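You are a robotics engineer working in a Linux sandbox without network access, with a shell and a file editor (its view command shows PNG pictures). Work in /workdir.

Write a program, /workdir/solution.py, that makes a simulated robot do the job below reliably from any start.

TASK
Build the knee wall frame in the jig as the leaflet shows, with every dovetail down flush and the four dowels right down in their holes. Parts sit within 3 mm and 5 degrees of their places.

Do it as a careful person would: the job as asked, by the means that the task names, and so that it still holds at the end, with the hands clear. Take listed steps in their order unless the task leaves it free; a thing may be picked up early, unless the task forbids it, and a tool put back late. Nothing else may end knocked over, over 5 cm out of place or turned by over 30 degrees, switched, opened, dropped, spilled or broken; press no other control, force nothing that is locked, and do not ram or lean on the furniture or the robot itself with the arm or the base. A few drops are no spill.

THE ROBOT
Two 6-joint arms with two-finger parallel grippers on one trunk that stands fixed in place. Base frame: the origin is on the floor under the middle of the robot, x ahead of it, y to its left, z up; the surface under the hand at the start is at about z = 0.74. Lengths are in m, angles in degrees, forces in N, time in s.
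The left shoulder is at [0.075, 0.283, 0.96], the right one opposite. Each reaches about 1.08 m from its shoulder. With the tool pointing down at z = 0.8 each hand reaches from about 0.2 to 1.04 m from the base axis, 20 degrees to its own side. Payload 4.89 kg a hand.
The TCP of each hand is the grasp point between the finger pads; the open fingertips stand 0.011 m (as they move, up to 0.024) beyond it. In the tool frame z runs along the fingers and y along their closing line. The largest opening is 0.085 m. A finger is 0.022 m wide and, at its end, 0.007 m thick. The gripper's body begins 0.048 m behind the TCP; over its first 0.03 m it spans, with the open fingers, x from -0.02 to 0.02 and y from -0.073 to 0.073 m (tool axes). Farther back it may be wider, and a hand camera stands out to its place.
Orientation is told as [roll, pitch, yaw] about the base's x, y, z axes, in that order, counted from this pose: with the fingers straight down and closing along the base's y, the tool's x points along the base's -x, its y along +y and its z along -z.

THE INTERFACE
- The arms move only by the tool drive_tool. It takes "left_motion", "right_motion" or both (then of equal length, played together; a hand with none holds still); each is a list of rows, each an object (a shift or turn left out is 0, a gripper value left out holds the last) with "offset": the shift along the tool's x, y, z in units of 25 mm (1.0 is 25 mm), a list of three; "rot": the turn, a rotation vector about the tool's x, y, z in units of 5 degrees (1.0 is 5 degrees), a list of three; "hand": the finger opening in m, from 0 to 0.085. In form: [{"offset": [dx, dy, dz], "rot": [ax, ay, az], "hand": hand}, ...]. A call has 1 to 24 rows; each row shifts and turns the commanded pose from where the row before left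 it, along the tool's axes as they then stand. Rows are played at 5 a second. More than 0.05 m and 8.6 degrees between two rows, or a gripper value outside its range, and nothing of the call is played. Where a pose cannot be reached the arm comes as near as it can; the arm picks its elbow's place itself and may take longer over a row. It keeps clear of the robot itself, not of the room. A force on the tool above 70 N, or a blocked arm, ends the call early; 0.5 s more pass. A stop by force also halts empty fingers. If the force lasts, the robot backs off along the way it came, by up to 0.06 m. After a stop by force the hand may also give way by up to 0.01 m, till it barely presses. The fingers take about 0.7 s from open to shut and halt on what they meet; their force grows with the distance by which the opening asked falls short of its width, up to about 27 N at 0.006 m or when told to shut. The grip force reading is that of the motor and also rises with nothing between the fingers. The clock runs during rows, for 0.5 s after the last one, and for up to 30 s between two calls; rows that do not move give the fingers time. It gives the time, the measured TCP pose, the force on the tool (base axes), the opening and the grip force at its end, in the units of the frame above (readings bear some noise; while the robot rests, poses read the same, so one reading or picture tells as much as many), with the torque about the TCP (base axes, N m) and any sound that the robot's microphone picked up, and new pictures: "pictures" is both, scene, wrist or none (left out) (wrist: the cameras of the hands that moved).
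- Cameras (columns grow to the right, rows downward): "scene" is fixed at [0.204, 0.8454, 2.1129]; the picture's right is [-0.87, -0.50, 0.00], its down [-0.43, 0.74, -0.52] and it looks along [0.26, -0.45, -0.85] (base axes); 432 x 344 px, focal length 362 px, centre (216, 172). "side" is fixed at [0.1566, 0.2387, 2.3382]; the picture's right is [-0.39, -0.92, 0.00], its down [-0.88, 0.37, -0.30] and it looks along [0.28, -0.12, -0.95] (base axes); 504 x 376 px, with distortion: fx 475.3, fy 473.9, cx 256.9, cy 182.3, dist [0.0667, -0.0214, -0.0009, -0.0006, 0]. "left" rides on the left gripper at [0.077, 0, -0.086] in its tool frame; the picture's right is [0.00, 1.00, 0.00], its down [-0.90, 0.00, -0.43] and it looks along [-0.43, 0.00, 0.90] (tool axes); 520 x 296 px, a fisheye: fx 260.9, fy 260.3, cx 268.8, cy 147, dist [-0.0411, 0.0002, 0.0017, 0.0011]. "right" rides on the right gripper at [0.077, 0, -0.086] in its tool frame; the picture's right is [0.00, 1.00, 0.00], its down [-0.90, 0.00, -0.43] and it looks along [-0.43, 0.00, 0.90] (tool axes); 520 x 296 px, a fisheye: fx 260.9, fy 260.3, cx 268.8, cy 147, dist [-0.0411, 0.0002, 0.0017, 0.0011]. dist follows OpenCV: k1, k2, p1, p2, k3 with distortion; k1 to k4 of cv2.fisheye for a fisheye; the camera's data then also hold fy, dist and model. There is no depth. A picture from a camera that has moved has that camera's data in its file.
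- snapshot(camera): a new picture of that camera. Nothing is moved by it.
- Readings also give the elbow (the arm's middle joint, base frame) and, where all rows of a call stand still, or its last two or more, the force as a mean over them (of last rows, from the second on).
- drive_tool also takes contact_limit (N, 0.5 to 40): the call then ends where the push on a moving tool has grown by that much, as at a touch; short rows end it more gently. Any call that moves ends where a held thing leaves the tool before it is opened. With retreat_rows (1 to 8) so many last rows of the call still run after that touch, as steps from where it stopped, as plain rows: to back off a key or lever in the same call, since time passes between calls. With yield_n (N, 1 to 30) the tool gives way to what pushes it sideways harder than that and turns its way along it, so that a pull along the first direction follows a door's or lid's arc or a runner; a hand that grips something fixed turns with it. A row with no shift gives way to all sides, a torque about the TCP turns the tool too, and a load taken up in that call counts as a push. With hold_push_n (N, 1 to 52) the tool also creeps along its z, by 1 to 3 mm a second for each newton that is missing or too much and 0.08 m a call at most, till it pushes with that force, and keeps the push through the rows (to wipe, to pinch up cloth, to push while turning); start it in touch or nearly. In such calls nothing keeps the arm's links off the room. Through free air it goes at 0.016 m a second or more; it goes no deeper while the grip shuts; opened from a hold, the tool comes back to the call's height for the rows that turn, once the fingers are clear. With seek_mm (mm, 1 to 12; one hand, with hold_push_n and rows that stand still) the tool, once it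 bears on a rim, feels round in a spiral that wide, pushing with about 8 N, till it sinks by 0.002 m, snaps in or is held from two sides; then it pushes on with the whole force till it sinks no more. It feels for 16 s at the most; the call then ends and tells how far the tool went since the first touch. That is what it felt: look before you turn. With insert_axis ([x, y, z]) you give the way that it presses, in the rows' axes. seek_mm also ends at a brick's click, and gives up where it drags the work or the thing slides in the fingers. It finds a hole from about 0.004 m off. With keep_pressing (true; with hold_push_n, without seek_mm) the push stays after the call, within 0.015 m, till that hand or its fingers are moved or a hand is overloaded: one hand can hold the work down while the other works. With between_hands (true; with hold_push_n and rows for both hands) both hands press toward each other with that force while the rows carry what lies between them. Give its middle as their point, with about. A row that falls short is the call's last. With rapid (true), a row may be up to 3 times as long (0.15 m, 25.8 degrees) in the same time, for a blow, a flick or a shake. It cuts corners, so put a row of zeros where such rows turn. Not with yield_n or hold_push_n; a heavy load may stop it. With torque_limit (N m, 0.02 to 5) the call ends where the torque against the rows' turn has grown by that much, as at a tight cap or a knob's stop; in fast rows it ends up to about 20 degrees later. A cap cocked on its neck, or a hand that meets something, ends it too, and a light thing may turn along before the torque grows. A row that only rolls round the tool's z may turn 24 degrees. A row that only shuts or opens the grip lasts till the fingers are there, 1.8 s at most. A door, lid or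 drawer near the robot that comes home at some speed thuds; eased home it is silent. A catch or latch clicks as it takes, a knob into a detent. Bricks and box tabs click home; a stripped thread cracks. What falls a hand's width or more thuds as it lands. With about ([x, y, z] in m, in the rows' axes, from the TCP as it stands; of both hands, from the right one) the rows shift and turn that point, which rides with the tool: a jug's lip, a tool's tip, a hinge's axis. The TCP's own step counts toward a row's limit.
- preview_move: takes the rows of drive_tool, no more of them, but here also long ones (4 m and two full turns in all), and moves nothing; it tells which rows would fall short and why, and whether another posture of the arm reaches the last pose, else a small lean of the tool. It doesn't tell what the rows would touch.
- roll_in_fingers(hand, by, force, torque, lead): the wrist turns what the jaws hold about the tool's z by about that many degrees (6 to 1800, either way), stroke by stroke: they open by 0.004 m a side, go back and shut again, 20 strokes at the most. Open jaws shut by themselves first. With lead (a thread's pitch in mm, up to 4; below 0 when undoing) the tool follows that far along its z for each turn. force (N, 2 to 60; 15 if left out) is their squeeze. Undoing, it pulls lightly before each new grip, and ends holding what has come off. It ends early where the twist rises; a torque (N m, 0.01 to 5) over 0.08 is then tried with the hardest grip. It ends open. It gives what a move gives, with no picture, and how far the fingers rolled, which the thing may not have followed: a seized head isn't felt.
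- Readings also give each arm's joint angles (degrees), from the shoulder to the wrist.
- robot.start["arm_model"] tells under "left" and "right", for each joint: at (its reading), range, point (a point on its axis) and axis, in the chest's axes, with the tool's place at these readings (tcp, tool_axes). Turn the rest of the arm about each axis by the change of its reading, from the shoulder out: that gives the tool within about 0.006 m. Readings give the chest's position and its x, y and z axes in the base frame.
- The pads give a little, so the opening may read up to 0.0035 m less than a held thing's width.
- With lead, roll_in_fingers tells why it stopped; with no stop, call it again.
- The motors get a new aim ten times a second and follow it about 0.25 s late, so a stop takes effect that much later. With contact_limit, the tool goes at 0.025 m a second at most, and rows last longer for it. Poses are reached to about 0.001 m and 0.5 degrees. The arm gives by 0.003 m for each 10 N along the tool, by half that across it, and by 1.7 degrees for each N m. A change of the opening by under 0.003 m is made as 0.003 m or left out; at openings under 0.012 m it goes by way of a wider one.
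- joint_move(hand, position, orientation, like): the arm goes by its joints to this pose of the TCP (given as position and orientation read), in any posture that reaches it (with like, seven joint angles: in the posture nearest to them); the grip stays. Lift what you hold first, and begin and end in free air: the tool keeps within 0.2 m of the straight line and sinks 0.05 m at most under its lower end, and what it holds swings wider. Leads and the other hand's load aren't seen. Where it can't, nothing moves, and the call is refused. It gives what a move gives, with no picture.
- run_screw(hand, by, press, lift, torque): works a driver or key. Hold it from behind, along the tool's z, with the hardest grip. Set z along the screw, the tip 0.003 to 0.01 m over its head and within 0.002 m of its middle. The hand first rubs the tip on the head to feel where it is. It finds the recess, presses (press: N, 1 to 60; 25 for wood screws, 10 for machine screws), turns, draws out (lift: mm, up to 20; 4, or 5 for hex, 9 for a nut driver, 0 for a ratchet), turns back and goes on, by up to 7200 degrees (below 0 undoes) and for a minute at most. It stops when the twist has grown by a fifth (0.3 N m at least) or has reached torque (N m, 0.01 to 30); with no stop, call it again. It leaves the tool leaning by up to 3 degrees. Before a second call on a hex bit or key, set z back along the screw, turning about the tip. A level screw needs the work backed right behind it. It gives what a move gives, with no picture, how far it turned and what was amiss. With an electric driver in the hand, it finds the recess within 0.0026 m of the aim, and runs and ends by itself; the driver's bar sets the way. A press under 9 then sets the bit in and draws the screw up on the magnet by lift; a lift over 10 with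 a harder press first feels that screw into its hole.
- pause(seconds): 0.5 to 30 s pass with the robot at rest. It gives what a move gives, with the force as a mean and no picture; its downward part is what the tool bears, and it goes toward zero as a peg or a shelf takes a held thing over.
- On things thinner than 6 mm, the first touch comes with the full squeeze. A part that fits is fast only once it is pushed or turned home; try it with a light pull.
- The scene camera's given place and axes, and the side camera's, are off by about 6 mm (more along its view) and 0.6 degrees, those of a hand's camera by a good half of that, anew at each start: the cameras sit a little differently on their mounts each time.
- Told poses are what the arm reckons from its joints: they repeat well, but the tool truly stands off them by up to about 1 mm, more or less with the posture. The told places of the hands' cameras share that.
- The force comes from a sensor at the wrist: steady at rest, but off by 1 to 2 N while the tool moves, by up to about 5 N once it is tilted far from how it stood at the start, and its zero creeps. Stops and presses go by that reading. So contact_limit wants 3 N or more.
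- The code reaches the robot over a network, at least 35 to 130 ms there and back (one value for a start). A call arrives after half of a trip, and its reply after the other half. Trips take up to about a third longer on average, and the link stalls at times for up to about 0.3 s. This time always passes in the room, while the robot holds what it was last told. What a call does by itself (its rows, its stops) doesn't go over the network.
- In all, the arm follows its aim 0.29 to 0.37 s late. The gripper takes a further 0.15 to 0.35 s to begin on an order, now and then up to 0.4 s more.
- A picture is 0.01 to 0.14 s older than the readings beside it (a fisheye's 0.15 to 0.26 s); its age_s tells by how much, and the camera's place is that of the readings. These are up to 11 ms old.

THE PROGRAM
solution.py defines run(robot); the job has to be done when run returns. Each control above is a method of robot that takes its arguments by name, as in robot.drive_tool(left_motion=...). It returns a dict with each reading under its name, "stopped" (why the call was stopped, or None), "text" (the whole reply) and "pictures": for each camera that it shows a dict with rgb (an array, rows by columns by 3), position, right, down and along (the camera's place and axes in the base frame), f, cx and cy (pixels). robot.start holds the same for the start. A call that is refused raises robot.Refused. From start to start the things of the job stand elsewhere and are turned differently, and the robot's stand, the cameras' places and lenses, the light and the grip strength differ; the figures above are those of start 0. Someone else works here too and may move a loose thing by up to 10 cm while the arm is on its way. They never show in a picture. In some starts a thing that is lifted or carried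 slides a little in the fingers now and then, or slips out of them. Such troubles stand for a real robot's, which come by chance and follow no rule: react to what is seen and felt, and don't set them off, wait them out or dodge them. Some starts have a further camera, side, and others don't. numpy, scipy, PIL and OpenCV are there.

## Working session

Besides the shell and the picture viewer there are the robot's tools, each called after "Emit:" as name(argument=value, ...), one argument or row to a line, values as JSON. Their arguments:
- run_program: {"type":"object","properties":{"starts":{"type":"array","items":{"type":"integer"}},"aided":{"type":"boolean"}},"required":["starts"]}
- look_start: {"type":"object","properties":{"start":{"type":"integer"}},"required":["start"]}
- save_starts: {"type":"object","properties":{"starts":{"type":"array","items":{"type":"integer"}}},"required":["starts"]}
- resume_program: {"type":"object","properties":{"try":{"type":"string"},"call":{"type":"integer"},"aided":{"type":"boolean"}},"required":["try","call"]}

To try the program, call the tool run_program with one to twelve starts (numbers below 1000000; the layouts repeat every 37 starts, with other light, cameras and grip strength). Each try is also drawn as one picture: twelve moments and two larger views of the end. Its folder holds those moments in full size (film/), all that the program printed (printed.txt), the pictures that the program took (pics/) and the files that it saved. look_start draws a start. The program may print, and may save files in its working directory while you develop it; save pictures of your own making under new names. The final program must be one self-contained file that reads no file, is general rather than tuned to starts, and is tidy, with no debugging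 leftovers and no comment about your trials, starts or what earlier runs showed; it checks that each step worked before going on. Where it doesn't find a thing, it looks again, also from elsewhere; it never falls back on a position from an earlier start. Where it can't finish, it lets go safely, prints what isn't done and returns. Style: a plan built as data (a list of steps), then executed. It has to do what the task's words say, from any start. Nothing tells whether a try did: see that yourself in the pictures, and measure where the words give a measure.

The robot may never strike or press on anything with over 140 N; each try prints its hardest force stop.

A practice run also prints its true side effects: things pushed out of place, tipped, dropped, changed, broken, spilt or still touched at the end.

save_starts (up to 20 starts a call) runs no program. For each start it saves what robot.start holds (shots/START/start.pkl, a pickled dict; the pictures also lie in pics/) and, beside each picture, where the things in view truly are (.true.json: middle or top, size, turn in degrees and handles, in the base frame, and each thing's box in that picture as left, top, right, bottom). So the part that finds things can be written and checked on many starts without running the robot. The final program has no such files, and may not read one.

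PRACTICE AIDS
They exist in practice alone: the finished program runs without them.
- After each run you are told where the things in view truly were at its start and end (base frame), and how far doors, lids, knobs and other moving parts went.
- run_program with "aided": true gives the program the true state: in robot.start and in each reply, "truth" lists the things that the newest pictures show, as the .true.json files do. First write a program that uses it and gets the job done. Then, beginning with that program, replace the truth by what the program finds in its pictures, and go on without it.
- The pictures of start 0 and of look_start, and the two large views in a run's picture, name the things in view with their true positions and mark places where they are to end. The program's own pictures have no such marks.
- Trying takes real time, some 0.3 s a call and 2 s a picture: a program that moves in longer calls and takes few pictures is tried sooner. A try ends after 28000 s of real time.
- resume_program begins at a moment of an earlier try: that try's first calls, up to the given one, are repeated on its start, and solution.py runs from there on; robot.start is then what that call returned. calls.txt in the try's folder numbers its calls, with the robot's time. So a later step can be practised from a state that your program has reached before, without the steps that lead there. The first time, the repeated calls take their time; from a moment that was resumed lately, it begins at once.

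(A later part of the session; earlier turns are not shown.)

```bash
cd /workdir; sed -n 1,350p src/d_job.py
```

```text
# ---------------------------------------------------------------- planning

@dataclass(eq=False)
class Route:
    """How to bring a part to a place. The seat is the carried shape's pose there."""
    cost: float
    arm: Arm
    part: Thing
    hold: Hold
    seat: np.ndarray = None
    grip: np.ndarray = None
    origin: np.ndarray = None
    setbacks: int = 0

    @property
    def shape(self):
        return self.hold.carried or self.part.shape

    @property
    def grasp(self):
        return self.part.pose @ self.hold.tool

    @property
    def held(self):
        """Where the part is now."""
        return self.arm.tool @ self.grip

    def tool_for(self, matrix):
        return matrix @ inverse(self.grip)


def awkwardness(tool):
    """Least when the hand's camera is on the robot's side."""
    return abs(wrap(heading(tool) + 180)) / 40


class Bench:
    """What is known to be on the table, and the ways to move it."""

    def __init__(self, arms):
        self.arms, self.jig, self.leaflet, self.bounds = arms, None, None, None
        self.loose, self.placed, self.failed = [], [], Counter()

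    def things(self, without=None):
        return [self.jig, self.leaflet] + self.placed + [part for part in self.loose if part is not without]

    def seat(self, step):
        rise = DOWEL_LENGTH - HOLE_DEPTH if step.shape is DOWEL else 0
        return self.jig.pose @ pose(step.x, step.y, rise, yaw=step.yaw)

    def lift(self, route, matrix):
        """How far the part has to rise from this pose to pass over all the others."""
        tops = [footprint(other)[:, 2].max() for other in self.loose if other is not route.part]
        clearance = 0.04 if route.shape.kind is DOWEL else 0.022
        return max(tops + [FRAME_TOP]) + clearance - apply(matrix, bulk(route.shape))[:, 2].min()

    def clears_leaflet(self, tool, points):
        return not self.leaflet or Obstacles([self.leaflet]).distances(apply(tool, points)).min() > 0.008

    def has_room(self, tool, hold, obstacles):
        """Whether the open hand can come to this pose along its fingers."""
        points = hand_points(hold.opening)
        return (all(obstacles.room(backed_off(tool, back), points) > hold.margin for back in (0, 0.02, 0.05))
                and self.clears_leaflet(tool, points))

    @staticmethod
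    def lifted(arm, grasp, lift):
        """Straight above the grasp, or as little nearer to the robot as its reach demands."""
        inward = unit((arm.pivots[0] - grasp[:3, 3]) * (1, 1, 0))
        goals = [pose(*inward * nearer) @ raised(grasp, lift) for nearer in (0, 0.015, 0.03)]
        return next((goal for goal in goals if arm.reaches(goal)), goals[-1])

    def takes(self, part, holds):
        """Yields the ways in which an arm can take the part up, the plainest first."""
        obstacles, routes = Obstacles(self.things(without=part)), []
        for arm, hold in product(self.arms, holds):
            grasp = part.pose @ hold.tool
            stretch = np.linalg.norm(grasp[:3, 3] - 0.249 * grasp[:3, 2] - arm.pivots[0])
            if stretch < 0.97:
                routes.append(Route(hold.cost + self.failed[hold] + 20 * stretch + awkwardness(grasp), arm, part, hold))
        for route in sorted(routes, key=lambda route: route.cost):
            arm, grasp = route.arm, route.grasp
            if self.has_room(grasp, route.hold, obstacles) and arm.reaches(grasp, backed_off(grasp, LOOK_BACK)):
                lift = self.lift(route, grasp @ route.hold.grip)
                if arm.reaches(raised(grasp, 0.02), self.lifted(arm, grasp, lift)):
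                    yield route

    def ending_at(self, route, seats):
        """The route with the handiest of these seats that its arm can set the part in, or None."""
        obstacles, tool_in_part = Obstacles(self.things(without=route.part)), inverse(route.hold.grip)
        for seat in sorted(seats, key=lambda seat: awkwardness(seat @ tool_in_part)):
            tool = seat @ tool_in_part
            above = raised(tool, self.lift(route, seat))
            if (self.has_room(tool, route.hold, obstacles) and self.can_pass(route.arm, above)
                    and route.arm.reaches(tool, backed_off(tool, LOOK_BACK))):
                haul = np.linalg.norm(seat[:2, 3] - route.part.pose[:2, 3])
                swing = abs(wrap(heading(tool) - heading(route.grasp)))
                return Route(route.cost + 20 * haul + swing / 30, route.arm, route.part, route.hold, seat)
        return None

    def way_round(self, route, start):
        """Poses for a dowel that lead round the frame, since it could not be got out of the cells.

        The last is just outside the frame, next to the seat.
        """
        def side(point):
            return 0 if point[0] > 0 and abs(point[1]) < 0.27 else np.sign(point[1])

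        above = inverse(self.jig.pose) @ raised(route.seat, self.lift(route, route.seat))
        start, end = apply(inverse(self.jig.pose), start), above[:3, 3]
        places = [(0.25, 0.29 * side(point)) for point in (start, end) if side(point) and side(start) != side(end)]
        places.append((end[0], side(end) * max(abs(end[1]), 0.29)) if side(end) else (max(end[0], 0.25), end[1]))
        return [self.jig.pose @ compose(above[:3, :3], (x, y, end[2])) for x, y in places]

    def can_pass(self, arm, tool):
        return self.clears_leaflet(tool, PALM_POINTS) and arm.reaches(tool)

    def route(self, part, step):
        """The best way to set this part, or None."""
        holds = part.shape.holds
        if part.shape is LYING_DOWEL:
            holds = part.shape.slanted_holds if level_under(part) else []
        seats = [self.seat(step) @ pose(yaw=turn) for turn in step.shape.symmetries]
        routes = filter(None, (self.ending_at(route, seats) for route in islice(self.takes(part, holds), 150)))
        first = None
        for route in routes:
            first = first or route
            way = self.way_round(route, part.pose[:3, 3]) if step.shape is DOWEL else []
            if all(self.can_pass(route.arm, matrix @ inverse(route.hold.grip)) for matrix in way):
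                return route
        return first and replace(first, cost=first.cost + 50)

    def on_table(self, points):
        return np.all((points[:, :2] > self.bounds[0]) & (points[:, :2] < self.bounds[1]))

    def has_floor(self, part):
        """Whether the part lies flat, with free floor beside it to roll it over on and take it again."""
        shape, level = part.shape, level_under(part)
        if level is None:
            return False
        near = -shape.width / 2 - (shape.height if isinstance(shape, Toppled) else 0)
        floor = box_points((-shape.length / 2, near, -shape.height), (shape.length / 2, shape.width / 2, -shape.height), 0.015)
        around, under = apply(part.pose, floor), apply(part.pose, floor * (0.6, 1, 1))
        if not self.on_table(around):
            return False
        if level == BOARD and Obstacles([self.jig]).distances(under - (0, 0, 0.006)).max() > 0:
            return False
        return Obstacles(self.things(without=part), 0.024).distances(around + (0, 0, 0.006)).min() > 0

    def rolling(self, part):
        """A way to roll a toppled timber over where it lies, or None."""
        if not (isinstance(part.shape, Toppled) and self.has_floor(part)):
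            return None
        obstacles = Obstacles(self.things(without=part), 0.008)
        for route in self.takes(part, part.shape.fingertip_holds):
            tools = rolled(route.grasp, part)[::4]
            tools += [backed_off(tools[-1], 0.07), raised(backed_off(tools[-1], 0.07), 0.1)]
            points = hand_points(part.shape.width)
            if all(obstacles.room(tool, points) > 0.0005 for tool in tools) and route.arm.reaches(*tools):
                return route
        return None

    def supposing(self, part, matrix):
        """The bench and the part as they would be with the part at another pose."""
        bench, moved = copy(self), replace(part, pose=matrix)
        bench.loose = [moved if other is part else other for other in self.loose]
        return bench, moved

    def way_aside(self, part, step):
        """A route to a free place, at which the part can be set upright or be taken to its seat."""
        toppled, takes = isinstance(part.shape, Toppled), list(islice(self.takes(part, part.shape.holds), 8))
        places = box_points((0.4, self.bounds[0][1]), (0.8, self.bounds[1][1]), 0.025) if takes else []
        wish = part.pose[:2, 3] if toppled else self.seat(step)[:2, 3]
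        places = sorted(places, key=lambda place: np.linalg.norm(place - wish))
        for (x, y), level, yaw in product(places, (TABLE, BOARD)[:1 + toppled], range(0, 360, 15)):
            bench, moved = self.supposing(part, pose(x, y, level + part.shape.height, yaw=yaw))
            if bench.rolling(moved) if toppled else bench.has_floor(moved):
                route = next(filter(None, (self.ending_at(take, [moved.pose]) for take in takes)), None)
                if route and (toppled or bench.route(moved, step)):
                    return route
        return None

    def way_out(self, part):
        """A route on which a hemmed-in part is dragged or pushed to where there is room to take it."""
        shape, obstacles = part.shape, Obstacles(self.things(without=part))
        roomy = [hold for hold in shape.holds if hold.cost < 60]
        routes = [route for holds in (shape.end_holds, shape.pushes) for route in islice(self.takes(part, holds), 8)]
        for holds, route in product((roomy, shape.end_holds or shape.holds), routes):
            for move in slides(part, route.hold):
                bench, moved = self.supposing(part, part.pose @ move)
                stages = [part.pose @ twisted(share * twist_between(np.eye(4), move)) for share in (0.25, 0.5, 0.75, 1)]
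                points = np.vstack([apply(stage, bulk(shape, 0.004)) for stage in stages])
                tools = [stage @ route.hold.tool for stage in stages]
                if (self.on_table(points) and obstacles.distances(points).min() > 0 and route.arm.reaches(tools[-1])
                        and all(self.has_room(tool, route.hold, obstacles) for tool in tools)
                        and any(bench.takes(moved, holds))):
                    return replace(route, seat=moved.pose)
        return None


def slides(part, hold):
    """Moves of a part in its own frame: lengthwise, and for a timber with the end at the hand swung aside."""
    if part.shape is LYING_DOWEL:
        return [pose(end * way) for way in (0.02, 0.035, 0.05, 0.075, 0.1, 0.13, 0.16) for end in (1, -1)]
    end, length = np.sign(hold.tool[0, 3]), part.shape.length
    if hold.span:
        ways = [(pull, side * swing) for pull in (0, 0.04, 0.08, 0.16) for swing in (0.03, 0.055, 0) for side in (1, -1)]
    else:
        ways = [(-push, side * 0.35 * push) for push in (0.04, 0.07, 0.11) for side in (1, -1, 0)]
    return [pose(end * (pull - length / 2), yaw=np.degrees(swing / length)) @ pose(end * length / 2)
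            for pull, swing in ways if pull or swing]


def rolled(tool, part):
    """The tool's poses as it rolls the part over its lower edge on the -y side."""
    edge = part.pose @ pose(0, -part.shape.width / 2, -part.shape.height)
    return [edge @ pose(roll=angle) @ inverse(edge) @ tool for angle in np.linspace(0, ROLL_ANGLE, 13)]


def centred(grip):
    """The pads centre a held thing and square it up; it keeps its shift along them and its tilt."""
    across = grip[:3, np.abs(grip[1, :3]).argmax()]
    turn = np.degrees(np.cross(across, (0, np.sign(across[1]), 0)))
    return compose(twisted(np.r_[0, 0, 0, turn])[:3, :3] @ grip[:3, :3], grip[:3, 3] * (1, 0, 1))


def is_seated(shape, matrix, seat):
    ends = np.array([(k * shape.length / 2, 0, 0) for k in (1, -1)])
    error = np.abs(apply(matrix, ends) - apply(seat, ends)).max(axis=0)
    return error[:2].max() < 0.004 and error[2] < 0.003


# ---------------------------------------------------------------- the job

class Builder:
    def __init__(self, robot, plan):
        reply = dict(robot.start)
        self.arms = [Arm(robot, name, reply) for name in ("right", "left")]
        self.bench, self.todo, self.carrying = Bench(self.arms), list(plan), None
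        self.leads, self.searches = [], 0

    # Getting about

    def travel(self, arm, goal, opening=None):
        """Goes straight to the goal, or by way of places nearer to the robot if the leaflet or the reach demands."""
        points, route = hand_points(WIDE_OPEN), self.carrying
        if route and route.arm is arm:
            points = np.vstack([points, apply(route.grip, bulk(route.shape))])
        else:
            arm.rise()
        for limit in (2, 0.85, 0.78, 0.7, 0.62, 0.54):
            goals = [pose(x=limit - tool[0, 3]) @ tool for tool in (arm.tool, goal) if tool[0, 3] > limit] + [goal]
            path = arm.path(goals, 0.04)[1:-1]
            if all(self.bench.clears_leaflet(tool, points) for tool in path) and arm.reaches(*path):
                break
        arm.move(*goals, stride=0.03 if route else 0.04, opening=opening)

    def park(self, arm):
        goal = pose(0.35, 0.62 * arm.side, 1.1) @ FINGERS_DOWN
        if np.linalg.norm(arm.tool[:3, 3] - goal[:3, 3]) > 0.03:
            self.travel(arm, goal)

    def use(self, arm):
        for other in self.arms:
            if other is not arm:
                self.park(other)
        return arm

    def arm_for(self, site):
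        return self.arms[int(site[1] > 0)]

    def look_from(self, arm, tool):
        self.travel(self.use(arm), tool, WIDE_OPEN)
        return arm.look()

    # Finding things

    def sweep(self, arm):
        """Pictures of the jig and of the arm's own side of the table."""
        side, middle = arm.side, 0.05 + 0.45 * arm.side
        stations = [(0.55, 0.05 + 0.1 * side, 1.24, 0, 20), (0.72, middle - 0.16 * side, 1.2, 0, 0),
                    (0.72, middle + 0.1 * side, 1.2, 0, 5), (0.65, middle - 0.05 * side, 1.15, 0, 20),
                    (0.45, middle + 0.18 * side, 1.22, 0, 15), (0.42, middle - 0.1 * side, 1.22, 0, 20),
                    (0.62, middle - 0.05 * side, 1.15, 90 * side, 15)]
        views = [self.look_from(arm, camera_at(*station)) for station in stations]
        arm.camera.grey = table_grey(views)
        return views

    def study_jig(self, arm):
        """Close pictures of the stops from opposite sides, which show up the camera's mounting error."""
        views = []
        for x, yaws in ((-0.181, (90, -90)), (0.181, (-90, 90))):
            x, y, _ = apply(self.bench.jig.pose, (x, 0.19 * arm.side, 0))
            views += [self.look_from(arm, camera_at(x, y - 0.077 * np.sign(yaw), 1.0, yaw, 5)) for yaw in yaws]
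        return views

    def survey(self):
        bench, views = self.bench, []
        bench.jig = None
        for arm in self.arms:
            views += self.sweep(arm)
            bench.jig = bench.jig or find_jig(views)
            if bench.jig:
                views += self.study_jig(arm)
        if not bench.jig:
            raise Setback("the jig is not to be seen")
        fit(views, [bench.jig], (12, 8, 8, 6, 4, 3, 2), calibrate=True)
        grid = Grid((0.72, 0.03), (0.5, 0.87))
        timbers = find_timbers(views, grid, [step.shape for step in self.todo if step.shape is not DOWEL], [])
        fit(views, [bench.jig] + timbers, (4, 3, 2, 2, 2), calibrate=True)
        if min(bench.jig.support) < 0.6:
            raise Setback("the jig does not look as it should")
        bench.loose = timbers + find_racked_dowels(views, grid, timbers)
        bench.leaflet = find_leaflet(views, bench.jig)
        covered = np.vstack([apply(bench.jig.pose, JIG.points)] + [footprint(part) for part in bench.loose])
        bench.bounds = covered[:, :2].min(axis=0), covered[:, :2].max(axis=0)

    def missing(self):
        return Counter(step.shape for step in self.todo) - Counter(part.shape.kind for part in self.bench.loose)

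    def missing_timbers(self):
        return [shape for shape in self.missing().elements() if shape is not DOWEL]

    def stations(self, arm, site, height, yaws):
        """Tool poses round a spot from which the camera looks at it."""
        for yaw in yaws:
            tools = (pose(site[0] - nearer, site[1], height, yaw=yaw) @ pose(-0.04) @ FINGERS_DOWN
                     for nearer in np.arange(0, 0.3, 0.04))
            yield from islice((tool for tool in tools if arm.reaches(tool)
                               and self.bench.clears_leaflet(tool, hand_points(WIDE_OPEN))), 1)

    def inspect(self, site):
        """Looks at a spot from all round for what is missing; returns spots that need a closer look."""
        bench, arm = self.bench, self.arm_for(site)
        turn = 25 * self.searches
        height = 0.96 if set(self.missing()) == {DOWEL} else 1.02
        views = [self.look_from(arm, tool) for tool in self.stations(arm, site, height, range(turn - 150, 151, 50))]
        if len(views) < 2:
            return []
        for part in [part for part in bench.loose if np.linalg.norm(part.pose[:2, 3] - site[:2]) < 0.2]:
            if not self.still_there(views, part):
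                bench.loose.remove(part)
        grid, unknown = Grid(site[:2], (0.3, 0.3)), []
        if self.missing_timbers():
            bench.loose += find_timbers(views, grid, self.missing_timbers(), bench.loose + bench.placed)
        if self.missing_timbers():
            strays, unknown = find_strays(views, grid, self.missing_timbers(), bench.things())
            bench.loose += [levelled(views, stray) for stray in strays]
```

```bash
cd /workdir; sed -n 351,700p src/d_job.py
```

```text
        if self.missing()[DOWEL]:
            bench.loose += find_racked_dowels(views, grid, bench.loose + bench.placed)
        if self.missing()[DOWEL]:
            dowels = find_fallen_dowels(views, Grid(site[:2], (0.27, 0.27), 0.003), bench.things())
            bench.loose += dowels[:self.missing()[DOWEL]]
        return [spot for spot in unknown if np.linalg.norm((spot - site)[:2]) > 0.06]

    def still_there(self, views, part):
        """Brings the part's pose up to date, unless it is gone. Its edges are weaker among other wood."""
        seen = Thing(part.shape, part.pose)
        views = open_views(views, seen, Obstacles(self.bench.things(without=part)))
        if not views:
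            return True
        fit(views, [seen], (8, 6, 4, 3, 2, 2))
        needed = (0.65, 0.65) if level_under(part) == TABLE and part.shape.kind is not DOWEL else (0.45, 0.3)
        if np.any(seen.support < np.array(needed)):
            return False
        part.pose = seen.pose
        return True

    def track_down(self, step):
        """Follows up where things went astray, then the rest of the table if the step's part is missing."""
        leads, self.leads = self.leads, []
        last = leads[-1] if leads else self.bench.jig.pose[:3, 3]
        everywhere = apply(self.bench.jig.pose, list(product((-0.08, 0.22), (-0.52, -0.18, 0.18, 0.52), (0,))))
        everywhere = sorted(everywhere, key=lambda site: np.linalg.norm(site - last))
        for site in leads + everywhere * (self.searches < SEARCHES):
            if self.missing()[step.shape] or (self.missing() and any(site is lead for lead in leads)):
                for spot in self.inspect(site)[:2]:
                    if self.missing()[step.shape]:
                        self.inspect(spot)
        self.searches += bool(self.missing()[step.shape])

    # Handling a part

    def reach_for(self, route):
        """Brings the fingers to the part, after a last look at it."""
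        arm, part, hold = self.use(route.arm), route.part, route.hold
        self.travel(arm, backed_off(route.grasp, LOOK_BACK), hold.opening)
        if not self.still_there([arm.look()], part):
            self.lose(part, part.pose[:3, 3])
            raise Setback(f"the {part.shape.name} is no longer where it was")
        arm.settle(backed_off(route.grasp, 0.045))
        if arm.feel(route.grasp, force=8 if hold.margin > 0 else 15, stride=0.005):
            self.bench.failed[hold] += 20
            self.lose(part, part.pose[:3, 3])
            raise Setback(f"the fingers met something on the way to the {part.shape.name}")

    def grasp(self, route):
        arm, part, hold = route.arm, route.part, route.hold
        self.reach_for(route)
        arm.set_fingers(0)
        self.carrying, route.origin = route, route.grasp @ hold.grip
        route.grip = centred(inverse(arm.tool) @ route.origin)
        self.check_hold()
        if route.shape.kind is not DOWEL and not self.measure_grip(arm.look(), route.shape):
            self.bench.failed[hold] += 20
            self.release()
            raise Setback(f"the {part.shape.name} is not in the fingers as it should be")

    def lose(self, part, site):
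        self.bench.loose.remove(part)
        self.leads.append(site)

    def holds_part(self):
        return abs(self.carrying.arm.reading("finger_gap") - self.carrying.hold.span) < 0.004

    def check_hold(self):
        if not self.holds_part():
            raise Setback(f"the {self.carrying.shape.name} is not in the fingers")

    def measure_grip(self, view, shape):
        """Finds how the part sits in the fingers, and tells whether it could be made out."""
        route = self.carrying
        self.check_hold()
        held = find_held(view, shape, route.grip)
        if held:
            route.grip = centred(inverse(view.tool) @ held.pose)
        return bool(held)

    def lift(self):
        route = self.carrying
        start, lift = route.arm.tool, self.bench.lift(route, route.held)
        if lift > 0.005:
            route.arm.move(raised(start, min(lift, 0.03)), stride=0.01)
            self.check_hold()
            route.arm.move(self.bench.lifted(route.arm, start, lift), stride=0.02)
        self.check_hold()

    def bring(self):
        """Carries the part to its seat and lowers it in; tells whether it went right down."""
        route, arm, shape = self.carrying, self.carrying.arm, self.carrying.shape
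        self.lift()
        above = raised(route.seat, self.bench.lift(route, route.seat))
        way = self.bench.way_round(route, route.held[:3, 3]) if shape.kind is DOWEL else []
        way = [tool for tool in map(route.tool_for, way) if self.bench.can_pass(arm, tool)]
        for tool in way or [route.tool_for(above)]:
            self.travel(arm, tool)
        view = arm.look()
        self.measure_grip(view, shape)
        if shape is DOWEL and route.seat is not route.origin:
            route.seat = find_hole(view, route.seat)
        clear = {DOWEL: HOLE_DEPTH, PLATE: 0.025}.get(shape, HEIGHT) + 0.009
        arm.settle(route.tool_for(raised(route.seat, min(clear, above[2, 3] - route.seat[2, 3]))))
        self.lower()
        self.measure_grip(arm.look(), SET_DOWEL if shape is DOWEL else shape)
        if shape is DOWEL:
            return route.held[2, 3] - route.seat[2, 3] < HOLE_DEPTH - 0.015
        return is_seated(shape, route.held, route.seat)

    def lower(self):
        """Lowers the part until it goes no further; a brush in passing does not count."""
        route, arm = self.carrying, self.carrying.arm
        goal = route.tool_for(raised(route.seat, -0.004))
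        for _ in range(5):
            before = arm.tool[2, 3]
            touched = arm.feel(goal, force=route.shape.push)
            self.check_hold()
            if not touched or arm.tool[2, 3] > before - 0.001 or arm.tool[2, 3] < goal[2, 3] + 0.006:
                return

    def release(self):
        """Lets go and draws back. The part then counts as astray until it has been seen."""
        route, self.carrying = self.carrying, None
        self.lose(route.part, route.held[:3, 3])
        route.arm.set_fingers(route.hold.opening)
        route.arm.move(backed_off(route.arm.tool, 0.04), backed_off(route.arm.tool, LOOK_BACK), stride=0.02)

    def put_back(self):
        self.carrying.seat = self.carrying.origin
        self.bring()
        self.release()

    # Setting things right

    def roll_over(self, route):
        """Rolls a toppled timber over its edge, past the point of balance, and eases it down."""
        arm, shape = route.arm, route.shape
        self.grasp(route)
        tools = rolled(arm.tool, route.part)
        arm.move(*(raised(tool, 0.002) for tool in tools), stride=0.01)
        arm.feel(raised(tools[-1], -0.002), force=4, stride=0.0005)
        self.carrying = None
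        self.lose(route.part, arm.tool[:3, 3])
        arm.set_fingers(shape.width + 0.004)
        arm.move(backed_off(arm.tool, 0.07), stride=0.004)
        arm.move(raised(arm.tool, 0.1))

    def slide(self, route):
        """Drags or pushes a timber along the surface that it lies on, or draws a dowel along by its top."""
        arm, part = route.arm, route.part
        move = inverse(part.pose) @ route.seat
        self.reach_for(route)
        self.lose(part, route.seat[:3, 3])
        if part.shape is LYING_DOWEL:
            arm.feel(raised(arm.tool, -0.006), force=3, stride=0.001)
            start = raised(arm.tool, -0.0015)
        else:
            arm.set_fingers(0)
            start = raised(arm.tool, 0.002)
        arm.feel(start, part.pose @ move @ inverse(part.pose) @ start, force=15, stride=0.005)
        arm.set_fingers(route.hold.opening)
        arm.move(backed_off(arm.tool, 0.06), stride=0.01)

    def move_aside(self, route):
        self.grasp(route)
        self.bring()
        self.release()

    def sort_out(self, part):
        """Makes one move toward having the part upright and free."""
        bench, step = self.bench, next(step for step in self.todo if step.shape is part.shape.kind)
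        if route := bench.rolling(part):
            self.roll_over(route)
        elif route := bench.way_aside(part, step):
            self.move_aside(route)
        elif not isinstance(part.shape, Dowel) and (route := bench.way_out(part)):
            self.slide(route)
        else:
            self.lose(part, part.pose[:3, 3])
            raise Setback(f"there is no way to take the {part.shape.name} from where it lies")

    def choose(self, step, parts):
        """The route for this step, such that the part's twin can still be set as well."""
        twins = [other for other in self.todo if other is not step and other.shape is step.shape]
        routes = [route for route in (self.bench.route(part, step) for part in parts) if route]
        if len(routes) == 2 and len(twins) == 1:
            for route in routes:
                rest = self.bench.route(parts[route.part is parts[0]], twins[0])
                route.cost += rest.cost if rest else 1000
        return min(routes, key=lambda route: route.cost, default=None)

    def prepare(self, step):
        """Deals with what has fallen or shifted, and returns the step's route; None if its part is in already."""
        bench, seats = self.bench, [self.bench.seat(step) @ pose(yaw=turn) for turn in step.shape.symmetries]
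        if step.shape is DOWEL and self.leads and self.dowel_is_home(self.arm_for(seats[0][:3, 3]), seats[0]):
            return None
        for _ in range(ATTEMPTS):
            self.track_down(step)
            parts = [part for part in bench.loose if part.shape.kind is step.shape]
            if not parts:
                raise Setback(f"no {step.shape.name} is to be seen")
            for part, seat in product(parts, seats):
                if part.shape is step.shape and is_seated(part.shape, part.pose, seat):
                    bench.loose.remove(part)
                    return None
            stray = max(filter(is_astray, bench.loose), key=lambda part: part.pose[2, 3], default=None)
            if stray and stray.shape is not step.shape:
                self.sort_out(stray)
            elif route := self.choose(step, [stray] if stray else parts):
                return route
            else:
                self.sort_out(stray or parts[0])
        raise Setback(f"the {step.shape.name} cannot be got ready")

    # The steps

    def dowel_rise(self, arm, seat):
        """How far the dowel in this hole stands proud of its place; None if none is seen there."""
        tools = self.stations(arm, seat[:3, 3], seat[2, 3] + 0.09, sorted(range(-120, 121, 30), key=abs))
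        nearest = min(tools, key=lambda tool: round(np.linalg.norm((tool @ pose(-0.04) - seat)[:2, 3]), 2))
        views, dowel = [self.look_from(arm, nearest)], Thing(SET_DOWEL, seat, (0.001, 0.001, 0.004) + (1e-5,) * 3)
        scan(views, dowel, [raised(seat, rise) for rise in np.arange(-0.002, HOLE_DEPTH, 0.001)], 0.0012)
        fit(views, [dowel], (3, 2, 2))
        return dowel.pose[2, 3] - seat[2, 3] if min(dowel.support) > 0.5 else None

    def press_down(self, arm, top):
        """Presses on the top of a set dowel with the shut fingertips."""
        tools = [backed_off(compose((top @ hold.tool)[:3, :3], top[:3, 3]), fingertip_reach(0)) for hold in DOWEL.holds]
        tools = [tool for tool in tools if self.bench.clears_leaflet(tool, PALM_POINTS) and arm.reaches(raised(tool, 0.05))]
        tool = min(tools, key=lambda tool: awkwardness(tool) + 300 * tool[2, 2])
        self.travel(arm, raised(tool, 0.05), 0)
        arm.settle(raised(tool, 0.01))
        arm.feel(raised(tool, -HOLE_DEPTH), force=18)
        arm.move(raised(arm.tool, 0.05))

    def dowel_is_home(self, arm, seat):
        """Looks whether a dowel is right down in this hole, and presses it home if it stands proud."""
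        rise = self.dowel_rise(arm, seat)
        if rise is not None and rise > 0.002:
            self.press_down(arm, raised(seat, rise))
            rise = self.dowel_rise(arm, seat)
        return rise is not None and rise < 0.004

    def confirm(self, route):
        """Checks the part that has just been let go."""
        if route.shape is DOWEL:
            in_place = self.dowel_is_home(route.arm, route.seat)
        else:
            seen = Thing(route.shape, route.seat, (0.001, 0.001, 0.005, 0.3, 1, 0.5))
            fit([route.arm.look()], [seen], (4, 3, 2, 2))
            in_place = seen.support[0] > 0.8 and abs(seen.pose[2, 3] - route.seat[2, 3]) < 0.004
        if not in_place:
            raise Setback(f"the {route.shape.name} is not seen in its place")
        self.leads.pop()

    def set_part(self, step):
        if not self.carrying:
            route = self.prepare(step)
            if route is None:
                return
            self.grasp(route)
        route = self.carrying
        if not self.bring():
            raise Setback(f"the {step.shape.name} did not go right down")
        self.release()
        self.confirm(route)

    def recover(self, step):
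        """Notes where a part slipped out; a part still held gets one more try, then a fresh grasp."""
        route = self.carrying
        if not route:
            return
        route.arm.set_fingers(0)
        route.setbacks += 1
        if not self.holds_part():
            self.carrying = None
            self.lose(route.part, route.arm.tool[:3, 3])
            route.arm.set_fingers(route.hold.opening)
        elif route.setbacks > 4:
            self.release()
        elif route.setbacks > 2 or route.shape is not step.shape or not self.is_bound_for(route, step):
            self.bench.failed[route.hold] += 20
            self.put_back()

    def is_bound_for(self, route, step):
        return route.seat is not None and np.linalg.norm((route.seat - self.bench.seat(step))[:3, 3]) < 0.005

    def attempt(self, step):
        self.bench.failed.clear()
        self.searches = 0
        for _ in range(ATTEMPTS):
            if succeeds(self.set_part, step):
                return True
            while self.carrying and not succeeds(self.recover, step):
                pass
            if self.searches > SEARCHES:
                break
        return False

    def build(self):
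        if any(succeeds(self.survey) for _ in range(3)):
            while self.todo and self.attempt(self.todo[0]):
                step = self.todo.pop(0)
                self.bench.placed.append(Thing(step.shape, self.bench.seat(step)))
        if self.carrying and not succeeds(self.put_back) and self.carrying:
            succeeds(self.release)
        for arm in self.arms:
            succeeds(self.park, arm)


def succeeds(action, *arguments):
    try:
        action(*arguments)
        return True
    except Setback as setback:
        print(f"Setback: {setback}.")
        return False


def is_astray(part):
    """Whether it is a timber that does not stand upright on the table."""
    return isinstance(part.shape, Toppled) or (isinstance(part.shape, Timber) and level_under(part) != TABLE)


def camera_at(x, y, z, yaw, tilt):
    """The tool pose that has the hand's camera at this place."""
    return pose(x, y, z, pitch=tilt, yaw=yaw) @ FINGERS_DOWN @ pose(-0.077, 0, 0.086)


def run(robot):
    builder = Builder(robot, build_plan())
    builder.build()
    for step in builder.todo:
        print(f"Not done: {step}.")
    if not builder.todo:
        print("The frame is built and dowelled.")
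```

Emit:
resume_program(
  try="012_start20",
  call=284,
)

```text
start 20: the program ran to its end; ended at 865 s after 137 calls; force stops 1, the hardest at 70 N; side effects: none; picture: runs/014_start20/film.png
truly, at the start (base frame, m): wall plate middle [0.56, 0.311, 0.772], turned -179.0 degrees; wall plate middle [0.558, -0.317, 0.772], turned -4.0 degrees; end stud middle [0.516, 0.469, 0.772], turned -1.0 degrees; end stud middle [0.543, -0.402, 0.772], turned -2.0 degrees; jamb stud middle [0.536, 0.403, 0.772], turned 2.0 degrees; jamb stud middle [0.476, -0.471, 0.772], turned 1.0 degrees; hatch rail middle [0.491, 0.565, 0.772], turned 154.0 degrees; hatch rail middle [0.485, -0.598, 0.772], turned -4.0 degrees; dovetailed nogging middle [0.77, 0.584, 0.771], turned 143.0 degrees; dovetailed nogging middle [0.869, -0.323, 0.771], turned 105.0 degrees; jack stud middle [0.79, 0.403, 0.771], turned -41.0 degrees; jack stud middle [0.751, -0.525, 0.771], turned 37.0 degrees; locating dowel middle [0.845, -0.063, 0.777], turned -90.0 degrees; locating dowel middle [0.845, -0.108, 0.777], turned -90.0 degrees; locating dowel middle [0.845, -0.153, 0.777], turned -90.0 degrees; locating dowel middle [0.845, -0.198, 0.777], turned -90.0 degrees
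truly, at the end (base frame, m): wall plate middle [0.756, 0.0, 0.784], turned 90.0 degrees; wall plate middle [0.394, 0.0, 0.784], turned -90.0 degrees; end stud middle [0.574, 0.221, 0.784], turned 0.0 degrees; end stud middle [0.575, -0.221, 0.784], turned 180.0 degrees; jamb stud middle [0.574, 0.101, 0.784], turned 0.0 degrees; jamb stud middle [0.575, -0.101, 0.784], turned 180.0 degrees; hatch rail middle [0.662, 0.0, 0.784], turned 90.0 degrees; hatch rail middle [0.487, 0.0, 0.784], turned -90.0 degrees; dovetailed nogging middle [0.574, 0.161, 0.783], turned 90.0 degrees; dovetailed nogging middle [0.575, -0.161, 0.783], turned 90.0 degrees; jack stud middle [0.708, 0.0, 0.784], turned 0.0 degrees; jack stud middle [0.44, 0.0, 0.783], turned 0.0 degrees; locating dowel middle [0.845, -0.063, 0.777], turned -90.0 degrees; locating dowel middle [0.845, -0.108, 0.777], turned -90.0 degrees; locating dowel middle [0.845, -0.153, 0.777], turned -90.0 degrees; locating dowel middle [0.4, -0.303, 0.746], turned 90.0 degrees
Setback: the left arm does not get to its goal.
GAVE UP dowel at (-0.189, -0.161) in the jig
```

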